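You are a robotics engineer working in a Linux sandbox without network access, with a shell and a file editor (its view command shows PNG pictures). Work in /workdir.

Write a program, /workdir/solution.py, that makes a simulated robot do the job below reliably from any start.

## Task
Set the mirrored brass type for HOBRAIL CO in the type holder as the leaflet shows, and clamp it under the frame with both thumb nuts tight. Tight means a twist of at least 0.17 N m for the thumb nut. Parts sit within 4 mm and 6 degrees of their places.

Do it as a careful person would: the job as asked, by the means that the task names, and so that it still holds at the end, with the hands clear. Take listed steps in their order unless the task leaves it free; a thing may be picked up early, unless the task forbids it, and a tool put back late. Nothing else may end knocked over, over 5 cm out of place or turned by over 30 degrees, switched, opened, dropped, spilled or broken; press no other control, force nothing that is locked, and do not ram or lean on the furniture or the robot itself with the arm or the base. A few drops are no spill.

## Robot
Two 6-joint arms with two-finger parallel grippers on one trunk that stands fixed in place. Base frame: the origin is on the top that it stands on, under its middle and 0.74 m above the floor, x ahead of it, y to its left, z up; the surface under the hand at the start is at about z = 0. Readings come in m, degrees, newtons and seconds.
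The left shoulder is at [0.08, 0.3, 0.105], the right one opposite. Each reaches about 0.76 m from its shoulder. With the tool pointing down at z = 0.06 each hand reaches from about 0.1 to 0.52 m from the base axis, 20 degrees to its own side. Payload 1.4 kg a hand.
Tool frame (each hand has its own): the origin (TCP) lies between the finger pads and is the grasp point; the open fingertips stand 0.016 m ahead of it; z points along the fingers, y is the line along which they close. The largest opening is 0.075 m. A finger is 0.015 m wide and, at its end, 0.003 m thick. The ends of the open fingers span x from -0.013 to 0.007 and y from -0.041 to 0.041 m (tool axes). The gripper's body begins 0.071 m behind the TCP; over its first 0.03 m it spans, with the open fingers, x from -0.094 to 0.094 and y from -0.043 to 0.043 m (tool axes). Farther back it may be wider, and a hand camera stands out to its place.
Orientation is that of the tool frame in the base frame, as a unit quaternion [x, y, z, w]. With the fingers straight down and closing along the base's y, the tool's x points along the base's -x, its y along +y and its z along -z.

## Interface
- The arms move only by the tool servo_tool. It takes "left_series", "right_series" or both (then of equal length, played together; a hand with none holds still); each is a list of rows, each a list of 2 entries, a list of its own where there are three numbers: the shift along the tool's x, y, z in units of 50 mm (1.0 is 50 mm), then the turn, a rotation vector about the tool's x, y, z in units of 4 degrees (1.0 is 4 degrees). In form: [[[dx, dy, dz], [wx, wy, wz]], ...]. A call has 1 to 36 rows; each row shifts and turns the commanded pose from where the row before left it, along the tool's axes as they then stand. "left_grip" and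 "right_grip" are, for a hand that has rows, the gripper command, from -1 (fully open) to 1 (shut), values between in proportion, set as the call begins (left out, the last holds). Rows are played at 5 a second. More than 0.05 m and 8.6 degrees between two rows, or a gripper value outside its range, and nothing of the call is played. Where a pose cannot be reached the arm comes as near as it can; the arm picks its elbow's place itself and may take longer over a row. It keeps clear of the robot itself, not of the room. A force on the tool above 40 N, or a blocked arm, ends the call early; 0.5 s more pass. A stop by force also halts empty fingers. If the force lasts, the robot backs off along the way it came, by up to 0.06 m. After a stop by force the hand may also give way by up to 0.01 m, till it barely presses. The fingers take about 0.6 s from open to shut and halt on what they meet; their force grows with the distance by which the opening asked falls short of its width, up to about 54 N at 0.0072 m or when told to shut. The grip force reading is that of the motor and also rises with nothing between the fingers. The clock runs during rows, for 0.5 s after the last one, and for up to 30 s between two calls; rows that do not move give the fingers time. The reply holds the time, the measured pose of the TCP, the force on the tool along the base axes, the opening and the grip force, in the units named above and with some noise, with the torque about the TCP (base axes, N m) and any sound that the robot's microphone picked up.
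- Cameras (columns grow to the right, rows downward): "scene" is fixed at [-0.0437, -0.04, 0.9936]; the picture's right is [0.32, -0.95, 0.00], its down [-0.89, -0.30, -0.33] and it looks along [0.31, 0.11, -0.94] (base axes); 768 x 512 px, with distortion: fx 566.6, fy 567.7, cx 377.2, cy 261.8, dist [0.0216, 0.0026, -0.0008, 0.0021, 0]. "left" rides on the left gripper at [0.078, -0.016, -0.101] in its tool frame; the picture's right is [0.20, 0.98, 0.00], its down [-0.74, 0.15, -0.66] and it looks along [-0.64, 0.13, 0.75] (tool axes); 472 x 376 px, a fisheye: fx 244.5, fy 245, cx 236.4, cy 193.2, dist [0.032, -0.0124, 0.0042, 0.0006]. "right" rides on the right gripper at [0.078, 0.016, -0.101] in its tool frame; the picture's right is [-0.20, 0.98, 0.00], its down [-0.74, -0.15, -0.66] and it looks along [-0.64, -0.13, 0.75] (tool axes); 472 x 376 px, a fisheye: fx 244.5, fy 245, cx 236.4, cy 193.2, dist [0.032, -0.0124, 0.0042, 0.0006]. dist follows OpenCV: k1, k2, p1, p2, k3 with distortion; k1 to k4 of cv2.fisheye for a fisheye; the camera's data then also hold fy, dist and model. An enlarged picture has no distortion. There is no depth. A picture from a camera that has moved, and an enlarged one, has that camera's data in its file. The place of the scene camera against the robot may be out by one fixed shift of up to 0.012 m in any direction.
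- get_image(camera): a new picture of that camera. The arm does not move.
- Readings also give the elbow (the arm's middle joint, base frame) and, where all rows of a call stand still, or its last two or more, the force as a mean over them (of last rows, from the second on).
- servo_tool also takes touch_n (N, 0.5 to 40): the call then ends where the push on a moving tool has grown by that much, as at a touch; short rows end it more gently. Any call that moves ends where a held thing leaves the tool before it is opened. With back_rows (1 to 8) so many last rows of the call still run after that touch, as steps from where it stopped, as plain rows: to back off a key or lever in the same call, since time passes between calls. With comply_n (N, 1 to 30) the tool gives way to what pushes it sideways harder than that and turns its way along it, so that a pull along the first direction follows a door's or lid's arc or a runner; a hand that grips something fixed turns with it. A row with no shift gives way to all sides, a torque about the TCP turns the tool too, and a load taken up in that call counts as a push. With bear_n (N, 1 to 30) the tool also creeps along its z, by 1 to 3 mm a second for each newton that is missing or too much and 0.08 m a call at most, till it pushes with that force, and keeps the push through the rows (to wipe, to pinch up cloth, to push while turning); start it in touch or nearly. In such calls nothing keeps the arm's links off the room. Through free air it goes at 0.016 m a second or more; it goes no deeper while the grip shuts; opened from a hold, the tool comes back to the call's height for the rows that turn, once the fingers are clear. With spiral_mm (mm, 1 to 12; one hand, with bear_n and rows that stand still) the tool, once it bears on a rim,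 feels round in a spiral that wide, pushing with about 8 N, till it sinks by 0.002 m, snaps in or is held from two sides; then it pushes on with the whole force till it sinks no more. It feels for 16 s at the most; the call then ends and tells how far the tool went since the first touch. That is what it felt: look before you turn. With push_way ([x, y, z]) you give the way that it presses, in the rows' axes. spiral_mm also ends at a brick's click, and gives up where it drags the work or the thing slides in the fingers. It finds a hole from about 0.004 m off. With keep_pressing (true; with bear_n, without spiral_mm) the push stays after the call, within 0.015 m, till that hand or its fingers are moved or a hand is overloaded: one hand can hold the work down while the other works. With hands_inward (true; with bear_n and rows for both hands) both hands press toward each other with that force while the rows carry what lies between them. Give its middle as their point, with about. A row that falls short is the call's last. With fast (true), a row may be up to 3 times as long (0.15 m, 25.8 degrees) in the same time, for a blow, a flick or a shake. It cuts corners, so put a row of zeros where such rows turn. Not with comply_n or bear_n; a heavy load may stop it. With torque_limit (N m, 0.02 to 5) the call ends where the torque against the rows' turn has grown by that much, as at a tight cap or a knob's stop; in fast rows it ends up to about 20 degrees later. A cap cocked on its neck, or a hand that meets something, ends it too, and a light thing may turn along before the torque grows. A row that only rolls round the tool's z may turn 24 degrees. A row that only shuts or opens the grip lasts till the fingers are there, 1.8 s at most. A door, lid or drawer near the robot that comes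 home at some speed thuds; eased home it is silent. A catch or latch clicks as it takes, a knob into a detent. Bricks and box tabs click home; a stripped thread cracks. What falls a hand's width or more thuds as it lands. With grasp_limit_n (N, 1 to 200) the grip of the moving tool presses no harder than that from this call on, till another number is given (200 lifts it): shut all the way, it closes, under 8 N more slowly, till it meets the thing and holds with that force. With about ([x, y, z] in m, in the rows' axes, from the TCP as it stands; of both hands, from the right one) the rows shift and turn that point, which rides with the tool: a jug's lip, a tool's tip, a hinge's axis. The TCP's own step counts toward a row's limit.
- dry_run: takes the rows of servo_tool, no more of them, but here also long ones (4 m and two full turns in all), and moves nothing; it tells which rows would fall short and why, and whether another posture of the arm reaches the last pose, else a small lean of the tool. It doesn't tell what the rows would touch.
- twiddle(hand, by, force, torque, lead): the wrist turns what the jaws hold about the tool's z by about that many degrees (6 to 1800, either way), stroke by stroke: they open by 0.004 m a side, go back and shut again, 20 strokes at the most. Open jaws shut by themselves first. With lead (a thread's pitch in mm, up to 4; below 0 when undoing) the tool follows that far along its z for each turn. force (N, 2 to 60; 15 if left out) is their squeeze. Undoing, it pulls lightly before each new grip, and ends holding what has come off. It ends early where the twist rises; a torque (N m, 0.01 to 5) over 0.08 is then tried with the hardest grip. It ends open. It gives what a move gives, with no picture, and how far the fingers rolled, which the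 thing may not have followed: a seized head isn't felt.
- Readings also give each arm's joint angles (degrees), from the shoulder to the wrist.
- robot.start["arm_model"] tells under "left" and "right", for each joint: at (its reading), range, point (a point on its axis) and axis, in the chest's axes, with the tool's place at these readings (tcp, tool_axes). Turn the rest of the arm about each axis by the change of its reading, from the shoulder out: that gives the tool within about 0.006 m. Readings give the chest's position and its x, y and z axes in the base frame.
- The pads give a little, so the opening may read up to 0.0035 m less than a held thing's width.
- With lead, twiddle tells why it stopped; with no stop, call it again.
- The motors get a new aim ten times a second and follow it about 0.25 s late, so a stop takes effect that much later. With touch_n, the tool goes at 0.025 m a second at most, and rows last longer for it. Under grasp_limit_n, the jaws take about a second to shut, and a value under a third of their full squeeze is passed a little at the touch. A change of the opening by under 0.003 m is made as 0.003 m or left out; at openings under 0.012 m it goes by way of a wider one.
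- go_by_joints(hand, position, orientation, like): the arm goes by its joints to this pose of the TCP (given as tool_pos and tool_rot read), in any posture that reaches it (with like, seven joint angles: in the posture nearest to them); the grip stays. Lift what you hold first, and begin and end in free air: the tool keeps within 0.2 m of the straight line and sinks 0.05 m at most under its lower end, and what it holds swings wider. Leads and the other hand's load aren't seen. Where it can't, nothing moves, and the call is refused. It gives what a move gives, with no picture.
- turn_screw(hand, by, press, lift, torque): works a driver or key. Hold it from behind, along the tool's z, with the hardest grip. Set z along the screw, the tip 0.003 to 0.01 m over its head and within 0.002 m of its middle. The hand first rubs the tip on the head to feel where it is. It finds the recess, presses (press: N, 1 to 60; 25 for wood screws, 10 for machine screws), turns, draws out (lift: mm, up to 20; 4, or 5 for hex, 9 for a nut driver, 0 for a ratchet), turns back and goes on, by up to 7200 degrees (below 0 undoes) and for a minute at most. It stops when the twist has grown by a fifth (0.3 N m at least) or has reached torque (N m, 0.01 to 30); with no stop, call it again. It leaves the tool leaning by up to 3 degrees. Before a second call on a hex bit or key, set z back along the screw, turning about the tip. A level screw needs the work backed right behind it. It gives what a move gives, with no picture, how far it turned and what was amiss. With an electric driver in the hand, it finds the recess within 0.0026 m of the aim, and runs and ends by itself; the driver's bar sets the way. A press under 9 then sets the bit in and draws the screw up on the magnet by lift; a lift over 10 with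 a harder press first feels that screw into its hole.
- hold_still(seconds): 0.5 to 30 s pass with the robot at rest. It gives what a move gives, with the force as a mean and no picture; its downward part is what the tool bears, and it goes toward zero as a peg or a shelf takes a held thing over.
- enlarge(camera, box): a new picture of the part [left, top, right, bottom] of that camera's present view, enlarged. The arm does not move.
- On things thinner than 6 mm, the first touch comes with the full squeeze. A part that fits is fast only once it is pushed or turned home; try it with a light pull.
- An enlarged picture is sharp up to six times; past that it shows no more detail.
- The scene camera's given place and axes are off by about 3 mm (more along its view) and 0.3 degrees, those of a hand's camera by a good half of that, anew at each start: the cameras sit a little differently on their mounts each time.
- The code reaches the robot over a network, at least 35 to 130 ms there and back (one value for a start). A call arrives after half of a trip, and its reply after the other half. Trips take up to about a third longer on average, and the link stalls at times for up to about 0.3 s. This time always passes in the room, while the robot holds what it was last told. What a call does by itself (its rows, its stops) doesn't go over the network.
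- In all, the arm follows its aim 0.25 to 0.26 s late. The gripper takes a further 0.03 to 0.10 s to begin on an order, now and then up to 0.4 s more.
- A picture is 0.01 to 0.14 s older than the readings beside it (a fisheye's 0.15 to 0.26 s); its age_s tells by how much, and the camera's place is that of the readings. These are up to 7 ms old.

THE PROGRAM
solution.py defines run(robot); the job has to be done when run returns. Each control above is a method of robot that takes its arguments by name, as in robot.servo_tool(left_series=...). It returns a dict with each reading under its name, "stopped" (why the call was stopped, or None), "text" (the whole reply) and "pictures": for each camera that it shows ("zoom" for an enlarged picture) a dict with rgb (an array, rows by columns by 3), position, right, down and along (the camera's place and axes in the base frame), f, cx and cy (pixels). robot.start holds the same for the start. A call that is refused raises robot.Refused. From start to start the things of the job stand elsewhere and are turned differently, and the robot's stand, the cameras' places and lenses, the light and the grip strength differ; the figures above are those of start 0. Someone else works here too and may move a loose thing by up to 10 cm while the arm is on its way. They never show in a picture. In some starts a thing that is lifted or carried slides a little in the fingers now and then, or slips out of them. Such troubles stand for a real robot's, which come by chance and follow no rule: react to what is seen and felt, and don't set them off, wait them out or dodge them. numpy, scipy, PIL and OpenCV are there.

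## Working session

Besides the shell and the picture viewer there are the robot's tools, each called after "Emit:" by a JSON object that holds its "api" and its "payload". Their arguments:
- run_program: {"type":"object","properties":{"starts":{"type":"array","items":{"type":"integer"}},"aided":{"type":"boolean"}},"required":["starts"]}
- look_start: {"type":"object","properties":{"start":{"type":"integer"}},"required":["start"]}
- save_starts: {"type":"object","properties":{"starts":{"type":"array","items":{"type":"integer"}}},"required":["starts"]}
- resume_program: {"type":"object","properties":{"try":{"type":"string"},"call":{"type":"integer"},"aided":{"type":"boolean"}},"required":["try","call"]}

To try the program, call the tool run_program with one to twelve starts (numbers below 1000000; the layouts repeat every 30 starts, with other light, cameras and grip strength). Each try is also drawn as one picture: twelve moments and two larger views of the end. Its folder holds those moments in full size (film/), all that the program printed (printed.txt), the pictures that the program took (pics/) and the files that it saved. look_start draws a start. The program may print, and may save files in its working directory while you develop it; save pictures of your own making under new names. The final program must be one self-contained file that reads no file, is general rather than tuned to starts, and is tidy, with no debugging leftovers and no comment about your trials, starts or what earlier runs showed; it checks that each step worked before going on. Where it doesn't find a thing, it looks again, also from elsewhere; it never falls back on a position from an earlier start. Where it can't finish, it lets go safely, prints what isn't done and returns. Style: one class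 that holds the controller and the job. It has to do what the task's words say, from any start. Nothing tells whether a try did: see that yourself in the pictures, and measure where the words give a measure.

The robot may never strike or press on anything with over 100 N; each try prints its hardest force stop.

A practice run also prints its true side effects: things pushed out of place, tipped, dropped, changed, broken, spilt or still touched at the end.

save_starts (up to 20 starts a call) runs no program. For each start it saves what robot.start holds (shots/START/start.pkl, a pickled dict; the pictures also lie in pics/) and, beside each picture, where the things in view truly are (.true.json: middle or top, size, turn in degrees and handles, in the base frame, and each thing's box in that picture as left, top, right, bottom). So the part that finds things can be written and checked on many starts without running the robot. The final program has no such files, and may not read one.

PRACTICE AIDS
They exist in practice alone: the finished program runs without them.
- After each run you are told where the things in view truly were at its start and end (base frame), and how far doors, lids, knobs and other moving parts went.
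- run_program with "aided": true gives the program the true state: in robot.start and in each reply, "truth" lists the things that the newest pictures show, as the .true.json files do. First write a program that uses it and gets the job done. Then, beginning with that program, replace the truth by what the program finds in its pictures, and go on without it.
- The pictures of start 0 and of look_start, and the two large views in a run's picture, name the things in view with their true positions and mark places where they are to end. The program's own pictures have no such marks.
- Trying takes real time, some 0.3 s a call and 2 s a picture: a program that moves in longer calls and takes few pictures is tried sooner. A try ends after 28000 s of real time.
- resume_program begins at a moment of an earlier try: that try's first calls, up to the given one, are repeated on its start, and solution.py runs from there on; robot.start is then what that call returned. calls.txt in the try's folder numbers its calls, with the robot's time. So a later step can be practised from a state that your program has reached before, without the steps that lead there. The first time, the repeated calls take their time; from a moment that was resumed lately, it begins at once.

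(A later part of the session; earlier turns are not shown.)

```bash
cd /workdir; cat src/d_find.py
```

```text
    def calibrate_arm(self, hand):
        """Learns an arm's errors from varied views of the holder and the frame."""
        options = [(target, self.solve(hand, target)) for part in (self.frame, self.holder) for end in (-80, 0, 80)
                   for target in self.vantages(hand, carry(part.pose, [end, 0, 0]), (110, 130), 15)]
        visited, good = [self.joints(hand)], 0
        while options and good < 8 and len(visited) < 12:
            novelty = [min(np.linalg.norm((joints - other) * [2, 2, 2, 2, 2, 1]) for other in visited) for _, joints in options]
            target, joints = options.pop(int(np.argmax(novelty) if good else np.argmin(novelty)))
            visited.append(joints)
            self.travel(hand, target, 110)
            for part in (self.frame, self.holder):
                view = self.shoot(hand, carry(part.pose, part.shape.corners * [1.1, 1.8, 1]))
                found = view and self.locate(view, part, part.pose, 1.5, 0.3)
                if found and found.share > 0.45 and found.score > 0.6 and found.strain < 6:
                    self.absorb(found)
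                    good += 1
        return good >= 3

    def vantages(self, hand, point, heights, margin=6):
        """Tool poses from which the hand's camera has a clear view of a point."""
        for yaw, lean, height in itertools.product(range(-180, 180, 30), (0, 20), heights):
            target = pointing_down([0, 0, height], yaw, lean)
            eye = carry(target, self.arms[hand].mount[:3, 3])
            ahead = (eye[2] - point[2]) * np.tan(np.radians(lean * 0.6 + 12))
            target[:2, 3] = point[:2] - eye[:2] - rotation([0, 0, yaw])[:2, 0] * ahead
            if self.feasible(hand, target, 40, margin):
                yield target

    def nearest(self, hand, targets):
        """The tool pose that takes the least turning of the joints; None if there is none."""
        return min(targets, key=lambda target: np.linalg.norm(self.solve(hand, target) - self.joints(hand)), default=None)

    # ---- The bench ----

    def parking(self, hand, bearing=60, radius=220):
        """A high tool pose at a bearing outward from the arm's base."""
        arm = self.arms[hand]
        place = arm.points[0] * [1, 1, 0] + rotation([0, 0, bearing * arm.side]) @ [radius, 0, 160]
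        return pointing_down(place, bearing * arm.side, 22)

    def park(self, hand, target=None):
        target = self.parking(hand) if target is None else target
        if np.linalg.norm(difference(target, self.tool(hand))[:3]) > 30:
            self.travel(hand, target, 140)

    def make_way(self, hand):
        """Takes the other hand aside."""
        other = HANDS[1 - HANDS.index(hand)]
        place = self.tool(other)[:3, 3]
        if place[1] * self.arms[other].side < 450 or place[2] < 130:
            self.park(other)

    def unveil(self, points):
        """Takes both arms to where they hide the fewest of the points from the scene camera; tells which then show."""
        eye, shown = self.camera_pose(self.scene.lens)[:3, 3], np.ones(len(points), bool)
        for hand in sorted(HANDS, key=lambda hand: abs(self.tool(hand)[1, 3])):
            options = [self.parking(hand, bearing, radius) for bearing in (60, 85, 110, 20, -20) for radius in (220, 340)]
            veils = [hidden(points, eye, self.limbs(hand, self.solve(hand, target))) for target in options]
            best = int(np.argmin([veil.sum() for veil in veils]))
            self.park(hand, options[best])
            shown &= ~veils[best]
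        return shown

    def find_board(self):
        self.unveil(np.array(list(itertools.product(range(130, 460, 30), range(-200, 380, 30), [20.0]))))
        view = self.shoot("scene", box_corners((60, -520, 0), (560, 620, 0)))
        shape, middle = board_shape(), np.array([300.0, 0, BOARD_TOP])
        start = self.sweep(self.edge_maps(view, middle, 750, 4), shape, pose(middle), np.arange(70, 110, 0.7), 250)[0][1]
        found = self.fit(view, shape, start, self.view_spread(view, start, 6, 1), view.blockers)
        if found is not None and found.score > 0.3:
            self.board = self.levelled(found.pose, BOARD_TOP)
        return self.board is not None

    def find_long(self, part):
        """Finds the holder or the frame through the scene camera, with the arms at one place after another."""
        grid = carry(self.board, list(itertools.product(range(-270, 271, 30), range(-120, 211, 30), [10])))
        for attempt in range(4):
            self.unveil(grid[self.random.random(len(grid)) < 0.2 ** attempt] if attempt < 2 else grid[attempt::97])
            view = self.shoot("scene", grid)
            fits = [found for raised in ((0,) if part is self.holder else (FRAME_REST, 0))
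                    for found in self.long_fits(view, part, raised)]
            for rough in sorted(fits, key=lambda found: -found.score)[:3]:
                raised = rough.guess[2, 3] - BOARD_TOP
                guess = self.levelled(rough.pose, BOARD_TOP + raised)
                close = self.shoot("scene", carry(guess, part.shape.corners * [1.1, 1.5, 1]))
                found = close and self.locate(close, part, guess, 4, 0.5)
                if found and found.score > 0.55 and found.share > 0.55 and self.tells_apart(part, found):
                    part.pose, part.raised = self.levelled(self.absorb(found), BOARD_TOP + raised), raised
                    return True
        return False

    def long_fits(self, view, part, raised):
        """Rough fits of a long part at the likeliest places in a picture."""
        shape, middle, starts = self.assembly(part)[0], self.board[:3, 3] + [0, 0, raised], []
        maps = self.edge_maps(view, middle + [0, 0, shape.plane], 460, 2.5)
        yaws = np.arange(0, 180, 1.5)
        for _, start in self.sweep(maps, shape, pose(middle), yaws, 300, 3):
            if len(starts) < 3 and all(np.linalg.norm(start[:3, 3] - other[:3, 3]) > 35 for other in starts):
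                starts.append(start)
        fits = [self.fit(view, shape, start, self.view_spread(view, start, 5, 1.5), view.blockers) for start in starts]
        return [found for found in fits if found is not None]

    def tells_apart(self, part, found):
        """Whether a fit shows this long part and not its look-alike: the frame is the one with the bare board inside."""
        other = self.frame if part is self.holder else self.holder
        if other.pose is not None and other.seat is None and np.linalg.norm(other.pose[:2, 3] - found.pose[:2, 3]) < 40:
            return False
        view = found.view
        rival = self.fit(view, other.shape, found.pose, self.view_spread(view, found.pose, 5, 0.5) + np.diag([0, 0, 30, 0, 0, 0]),
                         view.blockers, pose([0, 0, part.shape.plane - other.shape.plane]) @ found.pose)
        return other.seat is not None or rival is None or rival.score < found.score

    @staticmethod
    def levelled(where, height):
        """A long part's pose laid flat at a height, with its x axis toward the robot's left."""
        return pose([*where[:2, 3], height], [0, 0, heading(where[:3, 0]) % 180])

    def floors(self, point):
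        """The heights that the surface at a point may have: the board's, the table's or, at the edge, either."""
        outside = (abs(carry(inverse(self.board), point)[:2]) - np.array(BOARD_SIZE) / 2).max()
        return [BOARD_TOP] * int(outside < 12) + [0.0] * int(outside > -6)

    def surroundings(self):
        """The leaflet behind the board and the robot's own posts, as solids."""
        edge = -BOARD_SIZE[1] / 2 - 6
        leaflet = [(x, y, z) for x in (-600, 600) for y, z in ((edge, -20), (edge - 130, 300), (edge - 400, 300), (edge - 400, -20))]
        posts = [arm.points[0] * [1, 1, 0] for arm in self.arms.values()] + [np.zeros(3)]
        return [solid(carry(self.board, leaflet))] + [
            solid(np.vstack([circle(0, 42, z, 8) for z in (-20, 150)]) + post) for post in posts]

    def hand_points(self, hand, opening):
        """Points spread over the fingers, the body and the camera, in the tool frame."""
        points = [box_corners(*(self.arms[hand].mount[:3, 3] + [[-14, -14, -24], [20, 14, 8]]))]
        for hull in hand_hulls(opening):
            first, second = np.triu_indices(len(hull), 1)
            points += [hull] + [hull[first] + (hull[second] - hull[first]) * share for share in (0.2, 0.5)]
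        return np.vstack(points)

    def feasible(self, hand, target, opening, margin):
        """Whether the arm reaches a pose and keeps a margin to the surroundings there."""
        joints = self.solve(hand, target)
        if joints is None or self.slack(hand, joints) < 4 or self.base_room(hand, target) < 0:
            return False
        return clearance(carry(target, self.hand_points(hand, opening)), self.walls) > margin

    # ---- Loose parts ----

    def judge(self, found):
        """Rates a fit from 0 to about 1, by its edges, its colour and its letter."""
        shape, view, merit = found.shape, found.view, found.score
        middle = shape.corners.mean(0)
        points = carry(found.pose, middle + (shape.points[found.shown] - middle) * 0.7)
        colours = self.sample(view, self.project(view, points)[0][None])[0]
        golden = (colours[:, 0] - colours[:, 2] > 0.3).mean()
        if shape.glyph is not None and found.pose[2, 2] > 0.8:
            merit = 0.6 * merit + 0.45 * self.glyph_match(view, shape, found.pose, view.blockers)
        # Steel may mirror the wooden table, so a golden tint counts only a little against it.
        return merit - (max(0, 0.6 - golden) if shape.brass else 0.15 * golden)

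    def identify(self, view, maps, centres, kinds):
        """The part, out of (shape, rest) kinds, that best explains the edges near one of the centres."""
        trials = []
        for centre, (shape, rest) in itertools.product(centres, kinds):
            yaws = np.arange(0, (shape.period or 1) if rest == 0 else 360, 7.5)
            for score, start in self.sweep(maps, shape, pose(centre) @ shape.rests[rest], yaws, 11)[:3]:
                if rest == 0 and shape.glyph is not None:
                    score = 0.8 * score + 0.15 * self.glyph_match(view, shape, start, [])
                trials.append((score, shape, start))
        trials.sort(key=lambda trial: -trial[0])
        occluders, fits = view.blockers + self.obstacles(*self.loose()), []
        for score, shape, start in trials[:8]:
            found = score > 0.2 and self.fit(view, shape, start, self.view_spread(view, start, 1.2, 4), occluders)
            if found and found.share > 0.6:
                found.merit = self.judge(found)
                fits.append(found)
        return max(fits, key=lambda found: found.merit, default=None)

    def spot(self, view, centre, radius, kinds):
        """The small parts, not yet known, that a picture shows within a square around centre."""
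        if view is None or not kinds:
            return []
        maps = self.edge_maps(view, np.r_[centre[:2], BOARD_TOP + 22], radius + 45, 1.0)
        for hull in view.hulls[:3]:
            self.blank(maps, hull, 3)
        for part in (self.holder, self.frame):
            if (where := self.whereabouts(part)) is not None:
                self.blank(maps, carry(where, part.shape.corners), 2)
        for corners in self.rests:
            self.blank(maps, corners, 2)
        sums = np.array([cv2.blur(layer, (24, 24)) for layer in maps.layers])
        busy = np.minimum(sums[:4], sums[4:]).max(0)
        columns, rows = np.meshgrid(*[np.arange(len(busy))] * 2)
        ground = maps.origin + np.dstack([columns, rows, 0 * rows])
        busy[busy < maximum_filter(busy, 9)] = 0
        busy[(abs(ground - centre)[..., :2] > radius).any(-1) | (carry(inverse(self.board), ground)[..., 1] < -BOARD_SIZE[1] / 2)] = 0

        def strike(shape, where, reach):
            column, row = self.cast(maps, carry(where, shape.corners).mean(0))
            busy[np.hypot(rows - row, columns - column) < reach] = 0

        for part in self.loose():
            if part.pose is not None:
                strike(part.shape, part.pose, 20)
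        finds = []
        for _ in range(14):
            peak = np.unravel_index(busy.argmax(), busy.shape)
            if busy[peak] < 0.035:
                break
            ray = (ground[peak] - maps.eye) / (maps.origin[2] - maps.eye[2])
            middles = [(maps.eye + ray * (floor + 15 - maps.eye[2]), floor) for floor in (BOARD_TOP, 0.0)]
            centres = [np.r_[middle[:2], floor] for middle, floor in middles
                       if floor in self.floors(middle) and not hidden(middle[None], maps.eye, view.blockers)[0]]
            found = self.identify(view, maps, centres, kinds)
            busy[np.hypot(rows - peak[0], columns - peak[1]) < 15] = 0
            if found and found.merit > (0.56 if view.camera == "scene" else 0.72):
                finds.append(found)
                strike(found.shape, found.pose, 24)
        return finds

    def loose(self):
        return [part for part in self.blocks + self.nuts if part.seat is None]

    def tiles(self, size, margin):
        """The middles of squares that cover the board, and the table around it by a margin."""
        low, high = np.array(BOARD_SIZE) / -2 - [margin, 0], np.array(BOARD_SIZE) / 2 + margin
        ranges = [np.linspace(a + size / 2, b - size / 2, int(np.ceil((b - a) / size))) for a, b in zip(low, high)]
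        return carry(self.board, list(itertools.product(*ranges, [0])))

    def kinds(self, lying):
        """The (shape, rest) pairs to look for: all loose parts upright, or the missing ones in any other way."""
        shapes = {part.shape.name: part.shape for part in self.loose() if part.pose is None or not lying}
        return [(shape, rest) for shape in shapes.values()
                for rest in (range(1, len(shape.rests) - 2 * (shape.period == 180)) if lying else [0])]

    def clues(self):
        """Yields places worth a close look: where the scene camera shows something new, and then every place."""
        unseen, views, tried = self.tiles(30, 70), [], []

        def fresh(finds):
            places = [(found.merit < 0.68, carry(found.pose, found.shape.corners).mean(0)) for found in finds]
            for _, place in sorted(places, key=lambda entry: (entry[0], entry[1][1])):
                known = [carry(part.pose, part.shape.corners).mean(0) for part in self.loose() if part.pose is not None]
                if all(np.linalg.norm((place - other)[:2]) > 22 for other in known + tried):
                    tried.append(place)
                    yield place

        for _ in range(3):
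            shown = self.unveil(unseen + [0, 0, 12])
            views = [(self.shoot("scene", centre + box_corners((-115, -115, 0), (115, 115, 20))), centre, 108)
                     for centre in self.tiles(200, 70) if (abs(unseen[shown] - centre).max(1) < 100).any()]
            yield from fresh([found for view in views for found in self.spot(*view, self.kinds(False))])
            if sum(part.pose is None for part in self.loose()) < 3:
                yield from fresh([found for view in views for found in self.spot(*view, self.kinds(True))])
            unseen = unseen[~shown]
            if not len(unseen):
                break
        yield from sorted(self.tiles(130, 70), key=lambda centre: centre[1])

    def inspect(self, centre):
        """Takes a close look at a place with the nearer hand that can, and notes the parts that show there."""
        centre = np.r_[centre[:2], BOARD_TOP]
        for hand in sorted(HANDS, key=lambda hand: -centre[1] * self.arms[hand].side):
            target = self.nearest(hand, self.vantages(hand, centre, (120,), 12))
            if target is not None and self.arms[hand].load is None:
                self.make_way(hand)
                self.grip(hand, 75)
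                self.travel(hand, target, 120)
                return self.take_stock(hand, centre, 75)

    def take_stock(self, hand, centre, radius):
        """Gives the places of the new parts that this hand's camera shows around centre to parts of their kinds."""
        view = self.shoot(hand, centre + box_corners((-radius - 10, -radius - 10, 0), (radius + 10, radius + 10, 25)))
        for lying in (False, True):
            for found in sorted(self.spot(view, centre, radius, self.kinds(lying)), key=lambda found: -found.merit):
                twins = sorted((part for part in self.loose() if part.shape is found.shape), key=lambda part: part.pose is not None)
                if twins[0].pose is None or (len(twins) == 1 and not lying and found.merit > 0.85):
                    twins[0].pose = self.settled(twins[0], found.pose)

    def search(self, *parts):
        """Looks for small parts until all are known; tells whether they are."""
        for place in self.clues():
            self.inspect(place)
            if all(part.pose is not None for part in parts):
                return True
        return False
```

```bash
cd /workdir; cat src/e_plan.py src/f_job.py
```

```text
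    # ---- Planning ----

    def effort(self, hand, target, opening, obstacles):
        """How awkward a tool pose is among the obstacles; None if it can't be taken."""
        joints = self.solve(hand, target)
        above = None if joints is None else self.solve(hand, pose([0, 0, 42]) @ target)
        if above is None:
            return None
        slack = min(self.slack(hand, joints), self.slack(hand, above) + 3)
        points = carry(target, self.hand_points(hand, opening))
        local = carry(inverse(self.board), points)
        ground = (points[:, 2] - BOARD_TOP * (abs(local[:, :2]) < np.array(BOARD_SIZE) / 2 + 3).all(1)).min()
        low = points[points[:, 2] < 60]
        room = min(clearance(points, self.walls) - 5, clearance(low, obstacles) if len(low) else np.inf, ground + 1,
                   self.base_room(hand, target) + 2)
        if slack < 5 or room < 2:
            return None
        lean = np.degrees(np.arccos(min(1, -target[2, 2])))
        return (lean / 25) ** 2 + 6 / slack + 2 / room

    def holds(self, part, where, final=False):
        """The effort of each (hand, grasp number) that can hold a part at a pose; final ones can set it in the holder."""
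        obstacles, efforts = [] if final else self.obstacles(part), {}
        for number, grasp in enumerate(part.shape.grasps):
            target = where @ grasp.pose
            if target[2, 2] < -0.6 and abs(target[2, 1]) < 0.16 and (grasp.final or not final):
                for hand in HANDS:
                    effort = self.effort(hand, target, grasp.width + 14, obstacles)
                    if effort is not None:
                        efforts[hand, number] = effort
        return efforts

    def free_spots(self, part):
        """A few clear places on the board: near each arm and between the two."""
        grid = carry(self.board, list(itertools.product(range(-390, 391, 15), range(-100, 136, 15), [0])))
        others = self.obstacles(part)
        room = np.min([((grid + [0, 0, 9]) @ planes[:, :3].T + planes[:, 3]).max(1) for planes in others + [solid(rest) for rest in self.rests]], axis=0)
        reach = np.array([np.linalg.norm(grid[:, :2] - arm.points[0, :2], axis=1) for arm in self.arms.values()])
        crowding = 8 * np.maximum(0, 55 - room) + 1e4 * (room < 30)
        spots = []
        for strain in (abs(reach - 270).max(0), abs(reach - 270).max(0), abs(reach[0] - 260), abs(reach[1] - 260)):
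            spots.append(grid[np.argmin(strain + crowding)])
            crowding = crowding + 1e4 * (np.linalg.norm(grid - spots[-1], axis=1) < 60)
        return spots

    def plan(self, part, seat):
        """The first move on the easiest way to a seat: its hand, its grasp and where to put the part down, if at all."""
        goals = self.holds(part, self.holder.pose @ seat, final=True)
        twins = [part.pose @ pose(turn=[0, 0, yaw]) for yaw in range(0, 360, part.shape.period or 30)]
        starts = [(where, self.holds(part, where)) for where in twins]

        def link(first, second):
            return min(((first[key] + second[key], key) for key in first if key in second), default=(np.inf, None))

        def best_of(stops):
            moves = [(cost + effort, key, where, stop) for stop, efforts, cost in stops for where, here in starts
                     for effort, key in [link(here, efforts)]]
            return min(moves, key=lambda move: move[0])

        best = best_of([(None, goals, 0)])
        for rests in (part.shape.rests[:1], part.shape.rests) if part.shape.small else ():
            if best[0] < (3.5 if len(rests) == 1 else np.inf):
                break
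            stops = [pose(spot, [0, 0, yaw]) @ rest for spot in self.free_spots(part) for rest in rests for yaw in range(0, 360, 30)]
            holds = [self.holds(part, stop) for stop in stops]
            costs = [2 + link(efforts, goals)[0] for efforts in holds]
            for _ in range(2):
                costs = [min(cost, min(2 + link(efforts, other)[0] + onward for other, onward in zip(holds, costs)))
                         for efforts, cost in zip(holds, costs)]
            best = min(best, best_of(list(zip(stops, holds, costs))), key=lambda move: move[0])
        cost, key, where, stop = best
        if cost == np.inf:
            return None
        part.pose = where
        return Record(hand=key[0], grasp=part.shape.grasps[key[1]], stop=stop)

    # ---- Picking and carrying ----

    def around(self, hand, part, where, margin):
        """The points that a picture of a part should hold; of a long one, the stretch from the camera to past the fingers."""
        if part.shape.small:
            return carry(where, box_corners(part.shape.corners.min(0) - margin, part.shape.corners.max(0) + margin))
        tool = self.tool(hand)
        eye, tip = carry(tool, [self.arms[hand].mount[:3, 3], TIP])
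        ahead = rotation([0, 0, heading(-tool[:3, 0])])
        ends = np.array([eye - ahead[:, 0] * 15, tip + ahead[:, 0] * (margin + 35)])
        ends[:, 2] = where[2, 3] + part.shape.plane
        return np.vstack([ends + ahead[:, 1] * side for side in (-36, 36)])

    def look_at(self, hand, part, place, turn):
        """The pose of a lying part as this hand's camera sees it now; None if it is not where it was."""
        view = self.shoot(hand, self.around(hand, part, part.pose, 20))
        found = view and self.locate(view, part, part.pose, place, turn)
        if not found or found.share < 0.25 or found.strain > 7 or self.judge(found) < 0.6:
            return None
        seen = self.absorb(found)
        part.pose = self.settled(part, seen)
        return seen

    def settled(self, part, seen):
        """The pose in which a part seen so must lie on the floor under it."""
        rest = max(part.shape.rests, key=lambda rest: rest[2, :3] @ seen[2, :3])
        if part.shape.period == 0:
            seen = seen @ pose(turn=[0, 0, (heading(seen[2]) - heading(rest[2])) * (abs(rest[2, 2]) < 0.5)])
        middle = carry(seen, part.shape.corners).mean(0)
        floor = min(self.floors(middle), key=lambda floor: abs(floor + rest[2, 3] - seen[2, 3]))
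        flat = pose([0, 0, floor + part.raised], [0, 0, heading((seen @ inverse(rest))[:3, 0])]) @ rest
        flat[:2, 3] += (middle - carry(flat, part.shape.corners).mean(0))[:2]
        return flat

    def pick(self, hand, part, grasp):
        """Takes a part, aiming by the hand's camera on the way down; tells whether it is held."""
        arm = self.arms[hand]
        self.grip(hand, grasp.width + 14)
        self.travel(hand, pose([0, 0, 45]) @ part.pose @ grasp.pose)
        for height, place, turn in ((18, 4, 4), (1, 2, 2)):
            for _ in range(3):
                seen = self.look_at(hand, part, place, turn)
                if seen is None:
                    return False
                target = pose([0, 0, height]) @ seen @ grasp.pose
                if height > 1 or np.linalg.norm(difference(target, self.tool(hand))[:2]) < 2.5:
                    break
                self.move(hand, pose([0, 0, 17]) @ target)
            self.move(hand, target, step=8)
        for attempt in range(5):
            seen = self.look_at(hand, part, 2, 2)
            if seen is None or attempt == 4 or (abs(difference(seen @ grasp.pose, self.tool(hand))[:3]) < [1.3, 1.3, 1]).all():
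                break
            self.move(hand, seen @ grasp.pose)
        before = inverse(part.pose if seen is None else seen) @ self.tool(hand)
        self.grip(hand, 0, grasp_limit_n=30 if part.shape.small else 200)
        self.play(hand, [STILL] * 2)
        if abs(self.opening(hand) + 0.6 - grasp.width) > 2:
            return False
        arm.load, arm.grasp, part.raised = part, self.squared(before, grasp), 0.0
        self.shift(hand, [0, 0, 45], step=10)
        return self.check_load(hand)

    @staticmethod
    def squared(actual, grasp):
        """The grasp once the closing pads have centred the part and turned it flat against them."""
        error = difference(inverse(actual), inverse(grasp.pose))
        return inverse(nudged(inverse(grasp.pose), error * [1, 0, 1, 0, 1, 0]))

    def check_load(self, hand):
        """Measures how the held part sits in the fingers; tells whether it is still there."""
        arm, tool = self.arms[hand], self.tool(hand)
        part, guess = arm.load, tool @ inverse(arm.grasp)
        if self.opening(hand) < 6:
            return False
        view = self.shoot(hand, self.around(hand, part, guess, 12))
        fits = [self.fit(view, part.shape, guess, spread_along(pose(turn=tool[:3, :3]), [slide, 0.8, slide, 0.5, tilt, 0.5]), view.blockers)
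                for slide, tilt in ((1.5, 3), (4, 8))]
        found = max((found for found in fits if found), key=lambda found: found.score, default=None)
        if found is None or found.score < 0.5:
            return False
        arm.grasp = inverse(found.pose) @ tool
        return True

    def release(self, hand, width):
        """Opens the fingers a little and lifts them clear."""
        self.grip(hand, width + 9)
        self.arms[hand].load = None
        self.shift(hand, [0, 0, 40], step=10)

    def put_down(self, hand, where):
        """Sets the held part down at a free place and looks how it then lies."""
        arm = self.arms[hand]
        part, width = arm.load, self.opening(hand)
        self.travel(hand, pose([0, 0, 40]) @ where @ arm.grasp)
        if self.check_load(hand) or self.opening(hand) > 6:
            self.move(hand, pose([0, 0, 7]) @ where @ arm.grasp, step=10)
            self.move(hand, pose([0, 0, -3]) @ where @ arm.grasp, step=3)
        part.pose = self.settled(part, self.tool(hand) @ inverse(arm.grasp))
        self.release(hand, width)
        if part.shape.small:
            middle, part.pose = carry(part.pose, part.shape.corners).mean(0) * [1, 1, 0] + [0, 0, BOARD_TOP], None
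            self.take_stock(hand, middle, 25)
        elif self.look_at(hand, part, 3, 2) is None:
            self.find_long(part)

    def give_up(self, hand, part):
        """Frees the hand of a part, and forgets where the part is unless it is seen put down."""
        arm = self.arms[hand]
        if arm.load is not part or self.opening(hand) < 6:
            self.release(hand, part.shape.width + 5)
            part.pose = None
            return
        lying = self.settled(part, self.tool(hand) @ inverse(arm.grasp))
        corners = carry(lying, part.shape.corners)
        level = pose(-np.r_[corners.mean(0)[:2], corners[:, 2].min()]) @ lying
        stops = [pose(spot, [0, 0, yaw]) @ level for spot in self.free_spots(part) for yaw in range(0, 360, 30)]
        if part is self.frame:
            stops = [self.frame_home @ pose(turn=[0, 0, yaw]) for yaw in (0, 180)]
            part.raised = self.frame_home[2, 3] - BOARD_TOP
        efforts = [self.effort(hand, stop @ arm.grasp, self.opening(hand) + 14, self.obstacles(part)) for stop in stops]
        self.put_down(hand, stops[int(np.argmin([np.inf if effort is None else effort for effort in efforts]))])

    def fetch(self, part, seat):
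        """Gets a part into a hand that can take it to its seat, by way of free places if need be; returns that hand."""
        for _ in range(10):
            if part.pose is None and not (self.search(part) if part.shape.small else self.find_long(part)):
                return None
            move = self.plan(part, seat)
            if move is None:
                part.pose = None
                continue
            self.make_way(move.hand)
            if not self.pick(move.hand, part, move.grasp):
                self.give_up(move.hand, part)
            elif move.stop is None:
                return move.hand
            else:
                self.put_down(move.hand, move.stop)
        return None

    # ---- Working in the holder ----

    def see_holder(self, hand, margin=10, learn=False):
        """A fit of the holder with what is set in it, through this hand's camera; None if it is not where it was."""
        holder = self.holder
        shape, members = self.assembly(holder)
        view = self.shoot(hand, self.around(hand, holder, holder.pose, margin))
        found = view and self.best_fit(view, shape, holder.pose, self.view_spread(view, holder.pose, 1 + learn, 0.3),
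                                       view.blockers + self.obstacles(*members), [self.arms[hand].holder_seen])
        if not found or found.score < 0.55 or found.strain > 7:
            return None
        if learn:
            found.pose = self.absorb(found)
            holder.pose = self.levelled(found.pose, BOARD_TOP)
        self.arms[hand].holder_seen = found.pose
        return found

    def approach(self, hand, goal, margin):
        """Carries the held part to a pose in the holder's frame; tells whether the part and the holder then show."""
        arm = self.arms[hand]
        for _ in range(2):
            self.travel(hand, self.holder.pose @ goal @ arm.grasp, 100 if arm.load.shape.small else 115)
            if not self.check_load(hand):
                return False
            if self.see_holder(hand, margin, learn=arm.load.shape.small):
                return True
            if not self.find_long(self.holder):
                return False
            self.make_way(hand)
        return False

    def held_in(self, hand, frame):
        """The pose of the held part in another pose's frame."""
        return inverse(frame) @ self.tool(hand) @ inverse(self.arms[hand].grasp)

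    def align(self, hand, goal, tolerance, tries=5):
        """Brings the held part to a pose in the holder's frame; returns the holder's pose as last seen."""
        for attempt in range(tries):
            found = self.opening(hand) > 6 and self.see_holder(hand)
            if not found:
                return None
            if attempt == tries - 1 or (abs(difference(goal, self.held_in(hand, found.pose))) < tolerance).all():
                return found.pose
            self.move(hand, found.pose @ goal @ self.arms[hand].grasp, step=8)

    def lead(self, hand, holder, *goals, **options):
        """Leads the held part through poses in the holder's frame; returns its pose there as then seen."""
        self.move(hand, *[holder @ goal @ self.arms[hand].grasp for goal in goals], step=2.5, **options)
        found = self.opening(hand) > 6 and self.see_holder(hand)
        return self.held_in(hand, found.pose) if found else None

    def line_end(self):
        """Where the set line ends, and where it would end without gaps."""
        done = [block for block in self.blocks if block.seat is not None]
        packed = sum(block.shape.width for block in done) - SLOT_SIZE[0] / 2
        return max(packed, done[-1].seat[0, 3] + done[-1].shape.width / 2) if done else packed, packed

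    @staticmethod
    def in_slot(x, y=0.0, z=SLOT_FLOOR, roll=0.0, pitch=0.0):
        """A block's pose in the holder's frame."""
        return pose([x, y, z], rotation([roll, pitch, 0]) @ rotation([0, 0, 180]))

    def set_block(self, hand, block, attempt):
        """Tips the held block into the slot, one edge first, and slides it against the line."""
        arm, half, rim, at = self.arms[hand], block.shape.width / 2, HOLDER_SIZE[2], self.in_slot
        end, packed = self.line_end()
        home, tight = packed + half, SLOT_SIZE[0] / 2 - end - 2 * half < 14
        start = end + half + (5 if tight else 8)
        entry = home - 5 if tight else start

        def ease(side):
            target = self.holder.pose @ at(home, 0, rim, 12 * side) @ arm.grasp
            joints = self.solve(hand, target)
            return -99 if joints is None else min(self.slack(hand, joints), self.base_room(hand, target) + 7, 7)

        side = max((1, -1) if attempt % 2 else (-1, 1), key=ease)
        roll, offset, pitch = 12 * side, 3 * side, 2 * tight
        if not self.approach(hand, at(start, offset, 60, roll), 60):
            return False
        if not 11 < carry(arm.grasp, TIP)[2] < 21 or arm.grasp[2, 2] > -0.75:
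            return False
        self.move(hand, self.holder.pose @ at(start, offset, 44, roll) @ arm.grasp, step=8)
        holder = self.align(hand, at(start, offset, 43, roll), [2.5, 2.5, 4, 2, 2, 1.5])
        holder = holder if holder is None else self.align(hand, at(start, offset, 29, roll), [2, 1.3, 1.5, 2, 2, 1])
        if holder is None:
            return False
        low = rim - 1
        now = self.lead(hand, holder, at(entry, offset, 28.5, roll, pitch), at(entry, offset, low, roll, pitch))
        while now is not None and now[2, 3] > rim + 0.3 and low > rim - 6:
            low -= 2.5
            now = self.lead(hand, holder, at(entry, offset, low, roll, pitch), onward=True)
        now = self.lead(hand, holder, at(entry, -9 * side, low - 0.5, roll, pitch), at(entry, -5 * side, low - 4, 0, 3),
                        at(entry, 0, low - 4.5, 0, 3), onward=True)
        if now is not None and now[2, 3] < rim - 0.5 and abs(now[1, 3]) < 1.8:
            for push in (10, 15, 20):
                now = self.lead(hand, holder, at(home - push, 0, rim - 5.5, 0, 3), onward=True)
                if now is None or now[0, 3] < home + 1.5:
                    break
            now = self.lead(hand, holder, at(home - push + 2, 0, SLOT_FLOOR - 6, 0, 3),
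                            at(home - push + 7, 0, SLOT_FLOOR - 2, 0, 2), onward=True)
            if now is not None and now[2, 3] > SLOT_FLOOR + 2.5:
                now = self.lead(hand, holder, *[at(home - push + 7, 0, SLOT_FLOOR - 2, 0, 1)] * 6, onward=True, bear_n=5)
        if now is None or now[2, 3] > SLOT_FLOOR + 4 or abs(now[1, 3]) > 1.8 or now[0, 3] > end + half + 5:
            self.move(hand, holder @ at(start, 0, 45) @ arm.grasp, step=5, onward=True)
            return False
        block.seat = at(home)
        self.line_up()
        self.release(hand, HEAD_DEPTH)
        return True

    def line_up(self):
        """Works out the seats of the set blocks from their widths and the gaps before them."""
        end = 0.2 - SLOT_SIZE[0] / 2
        for block in self.blocks:
            if block.seat is not None:
                block.seat[0, 3] = end + block.gap + block.shape.width / 2
                end += block.gap + block.shape.width + 0.04

    def measure_line(self, hand):
        """Measures how the set blocks stand, as far as they show from where the hand is; returns those that do."""
        seen, measured, end = self.see_holder(hand, 130, learn=True), [], -SLOT_SIZE[0] / 2
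        for block in self.blocks:
            if not seen or block.seat is None:
                break
            guess, view, half = seen.pose @ block.seat, seen.view, block.shape.width / 2
            found = self.fit(view, block.shape, guess, spread_along(guess, [2, 0.6, 0.2, 0.2, 0.2, 1.5]),
                             view.blockers + self.obstacles(block))
            if not found or found.share < 0.25 or self.judge(found) < 0.55:
                end = None
                continue
            where = inverse(seen.pose) @ found.pose
            block.seat = pose([*where[:2, 3], SLOT_FLOOR], [0, 0, heading(where[:3, 0])])
            if end is not None:
                gap = where[0, 3] - half - end
                block.gap = gap if gap > (1 if measured else 1.8) else 0.0
            end = where[0, 3] + half
            measured.append(block)
        self.line_up()
        return measured

    def set_frame(self, hand):
        """Lowers the held frame over the studs and the type, feeling again wherever it sits on them."""
        arm, seat = self.arms[hand], HOLDER_SIZE[2]

        def at(z, offset=(0, 0)):
            return pose([*offset, z])

        if not self.approach(hand, at(62), 10) or self.align(hand, at(48), [2, 2, 3, 1, 1, 0.6]) is None:
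            return False
        for attempt in range(12):
            offset = self.random.normal(0, 0.8, 2) * (attempt > 3)
            holder = self.align(hand, at(40.5, offset), [0.7, 0.6, 1.5, 1, 0.6, 0.25], 6)
            now = holder if holder is None else self.lead(hand, holder, at(31, offset))
            if now is None:
                return False
            if now[2, 3] < STUD_TOP - 2.5:
                now = self.lead(hand, holder, at(seat - 4, offset), onward=True)
                if now is not None and now[2, 3] < seat + 2.5:
                    self.frame.seat = at(seat)
                    self.release(hand, FRAME_SIZE[1])
                    return True
            self.move(hand, holder @ at(42, offset) @ arm.grasp, step=4, onward=True)
            self.check_load(hand)
        return False
```

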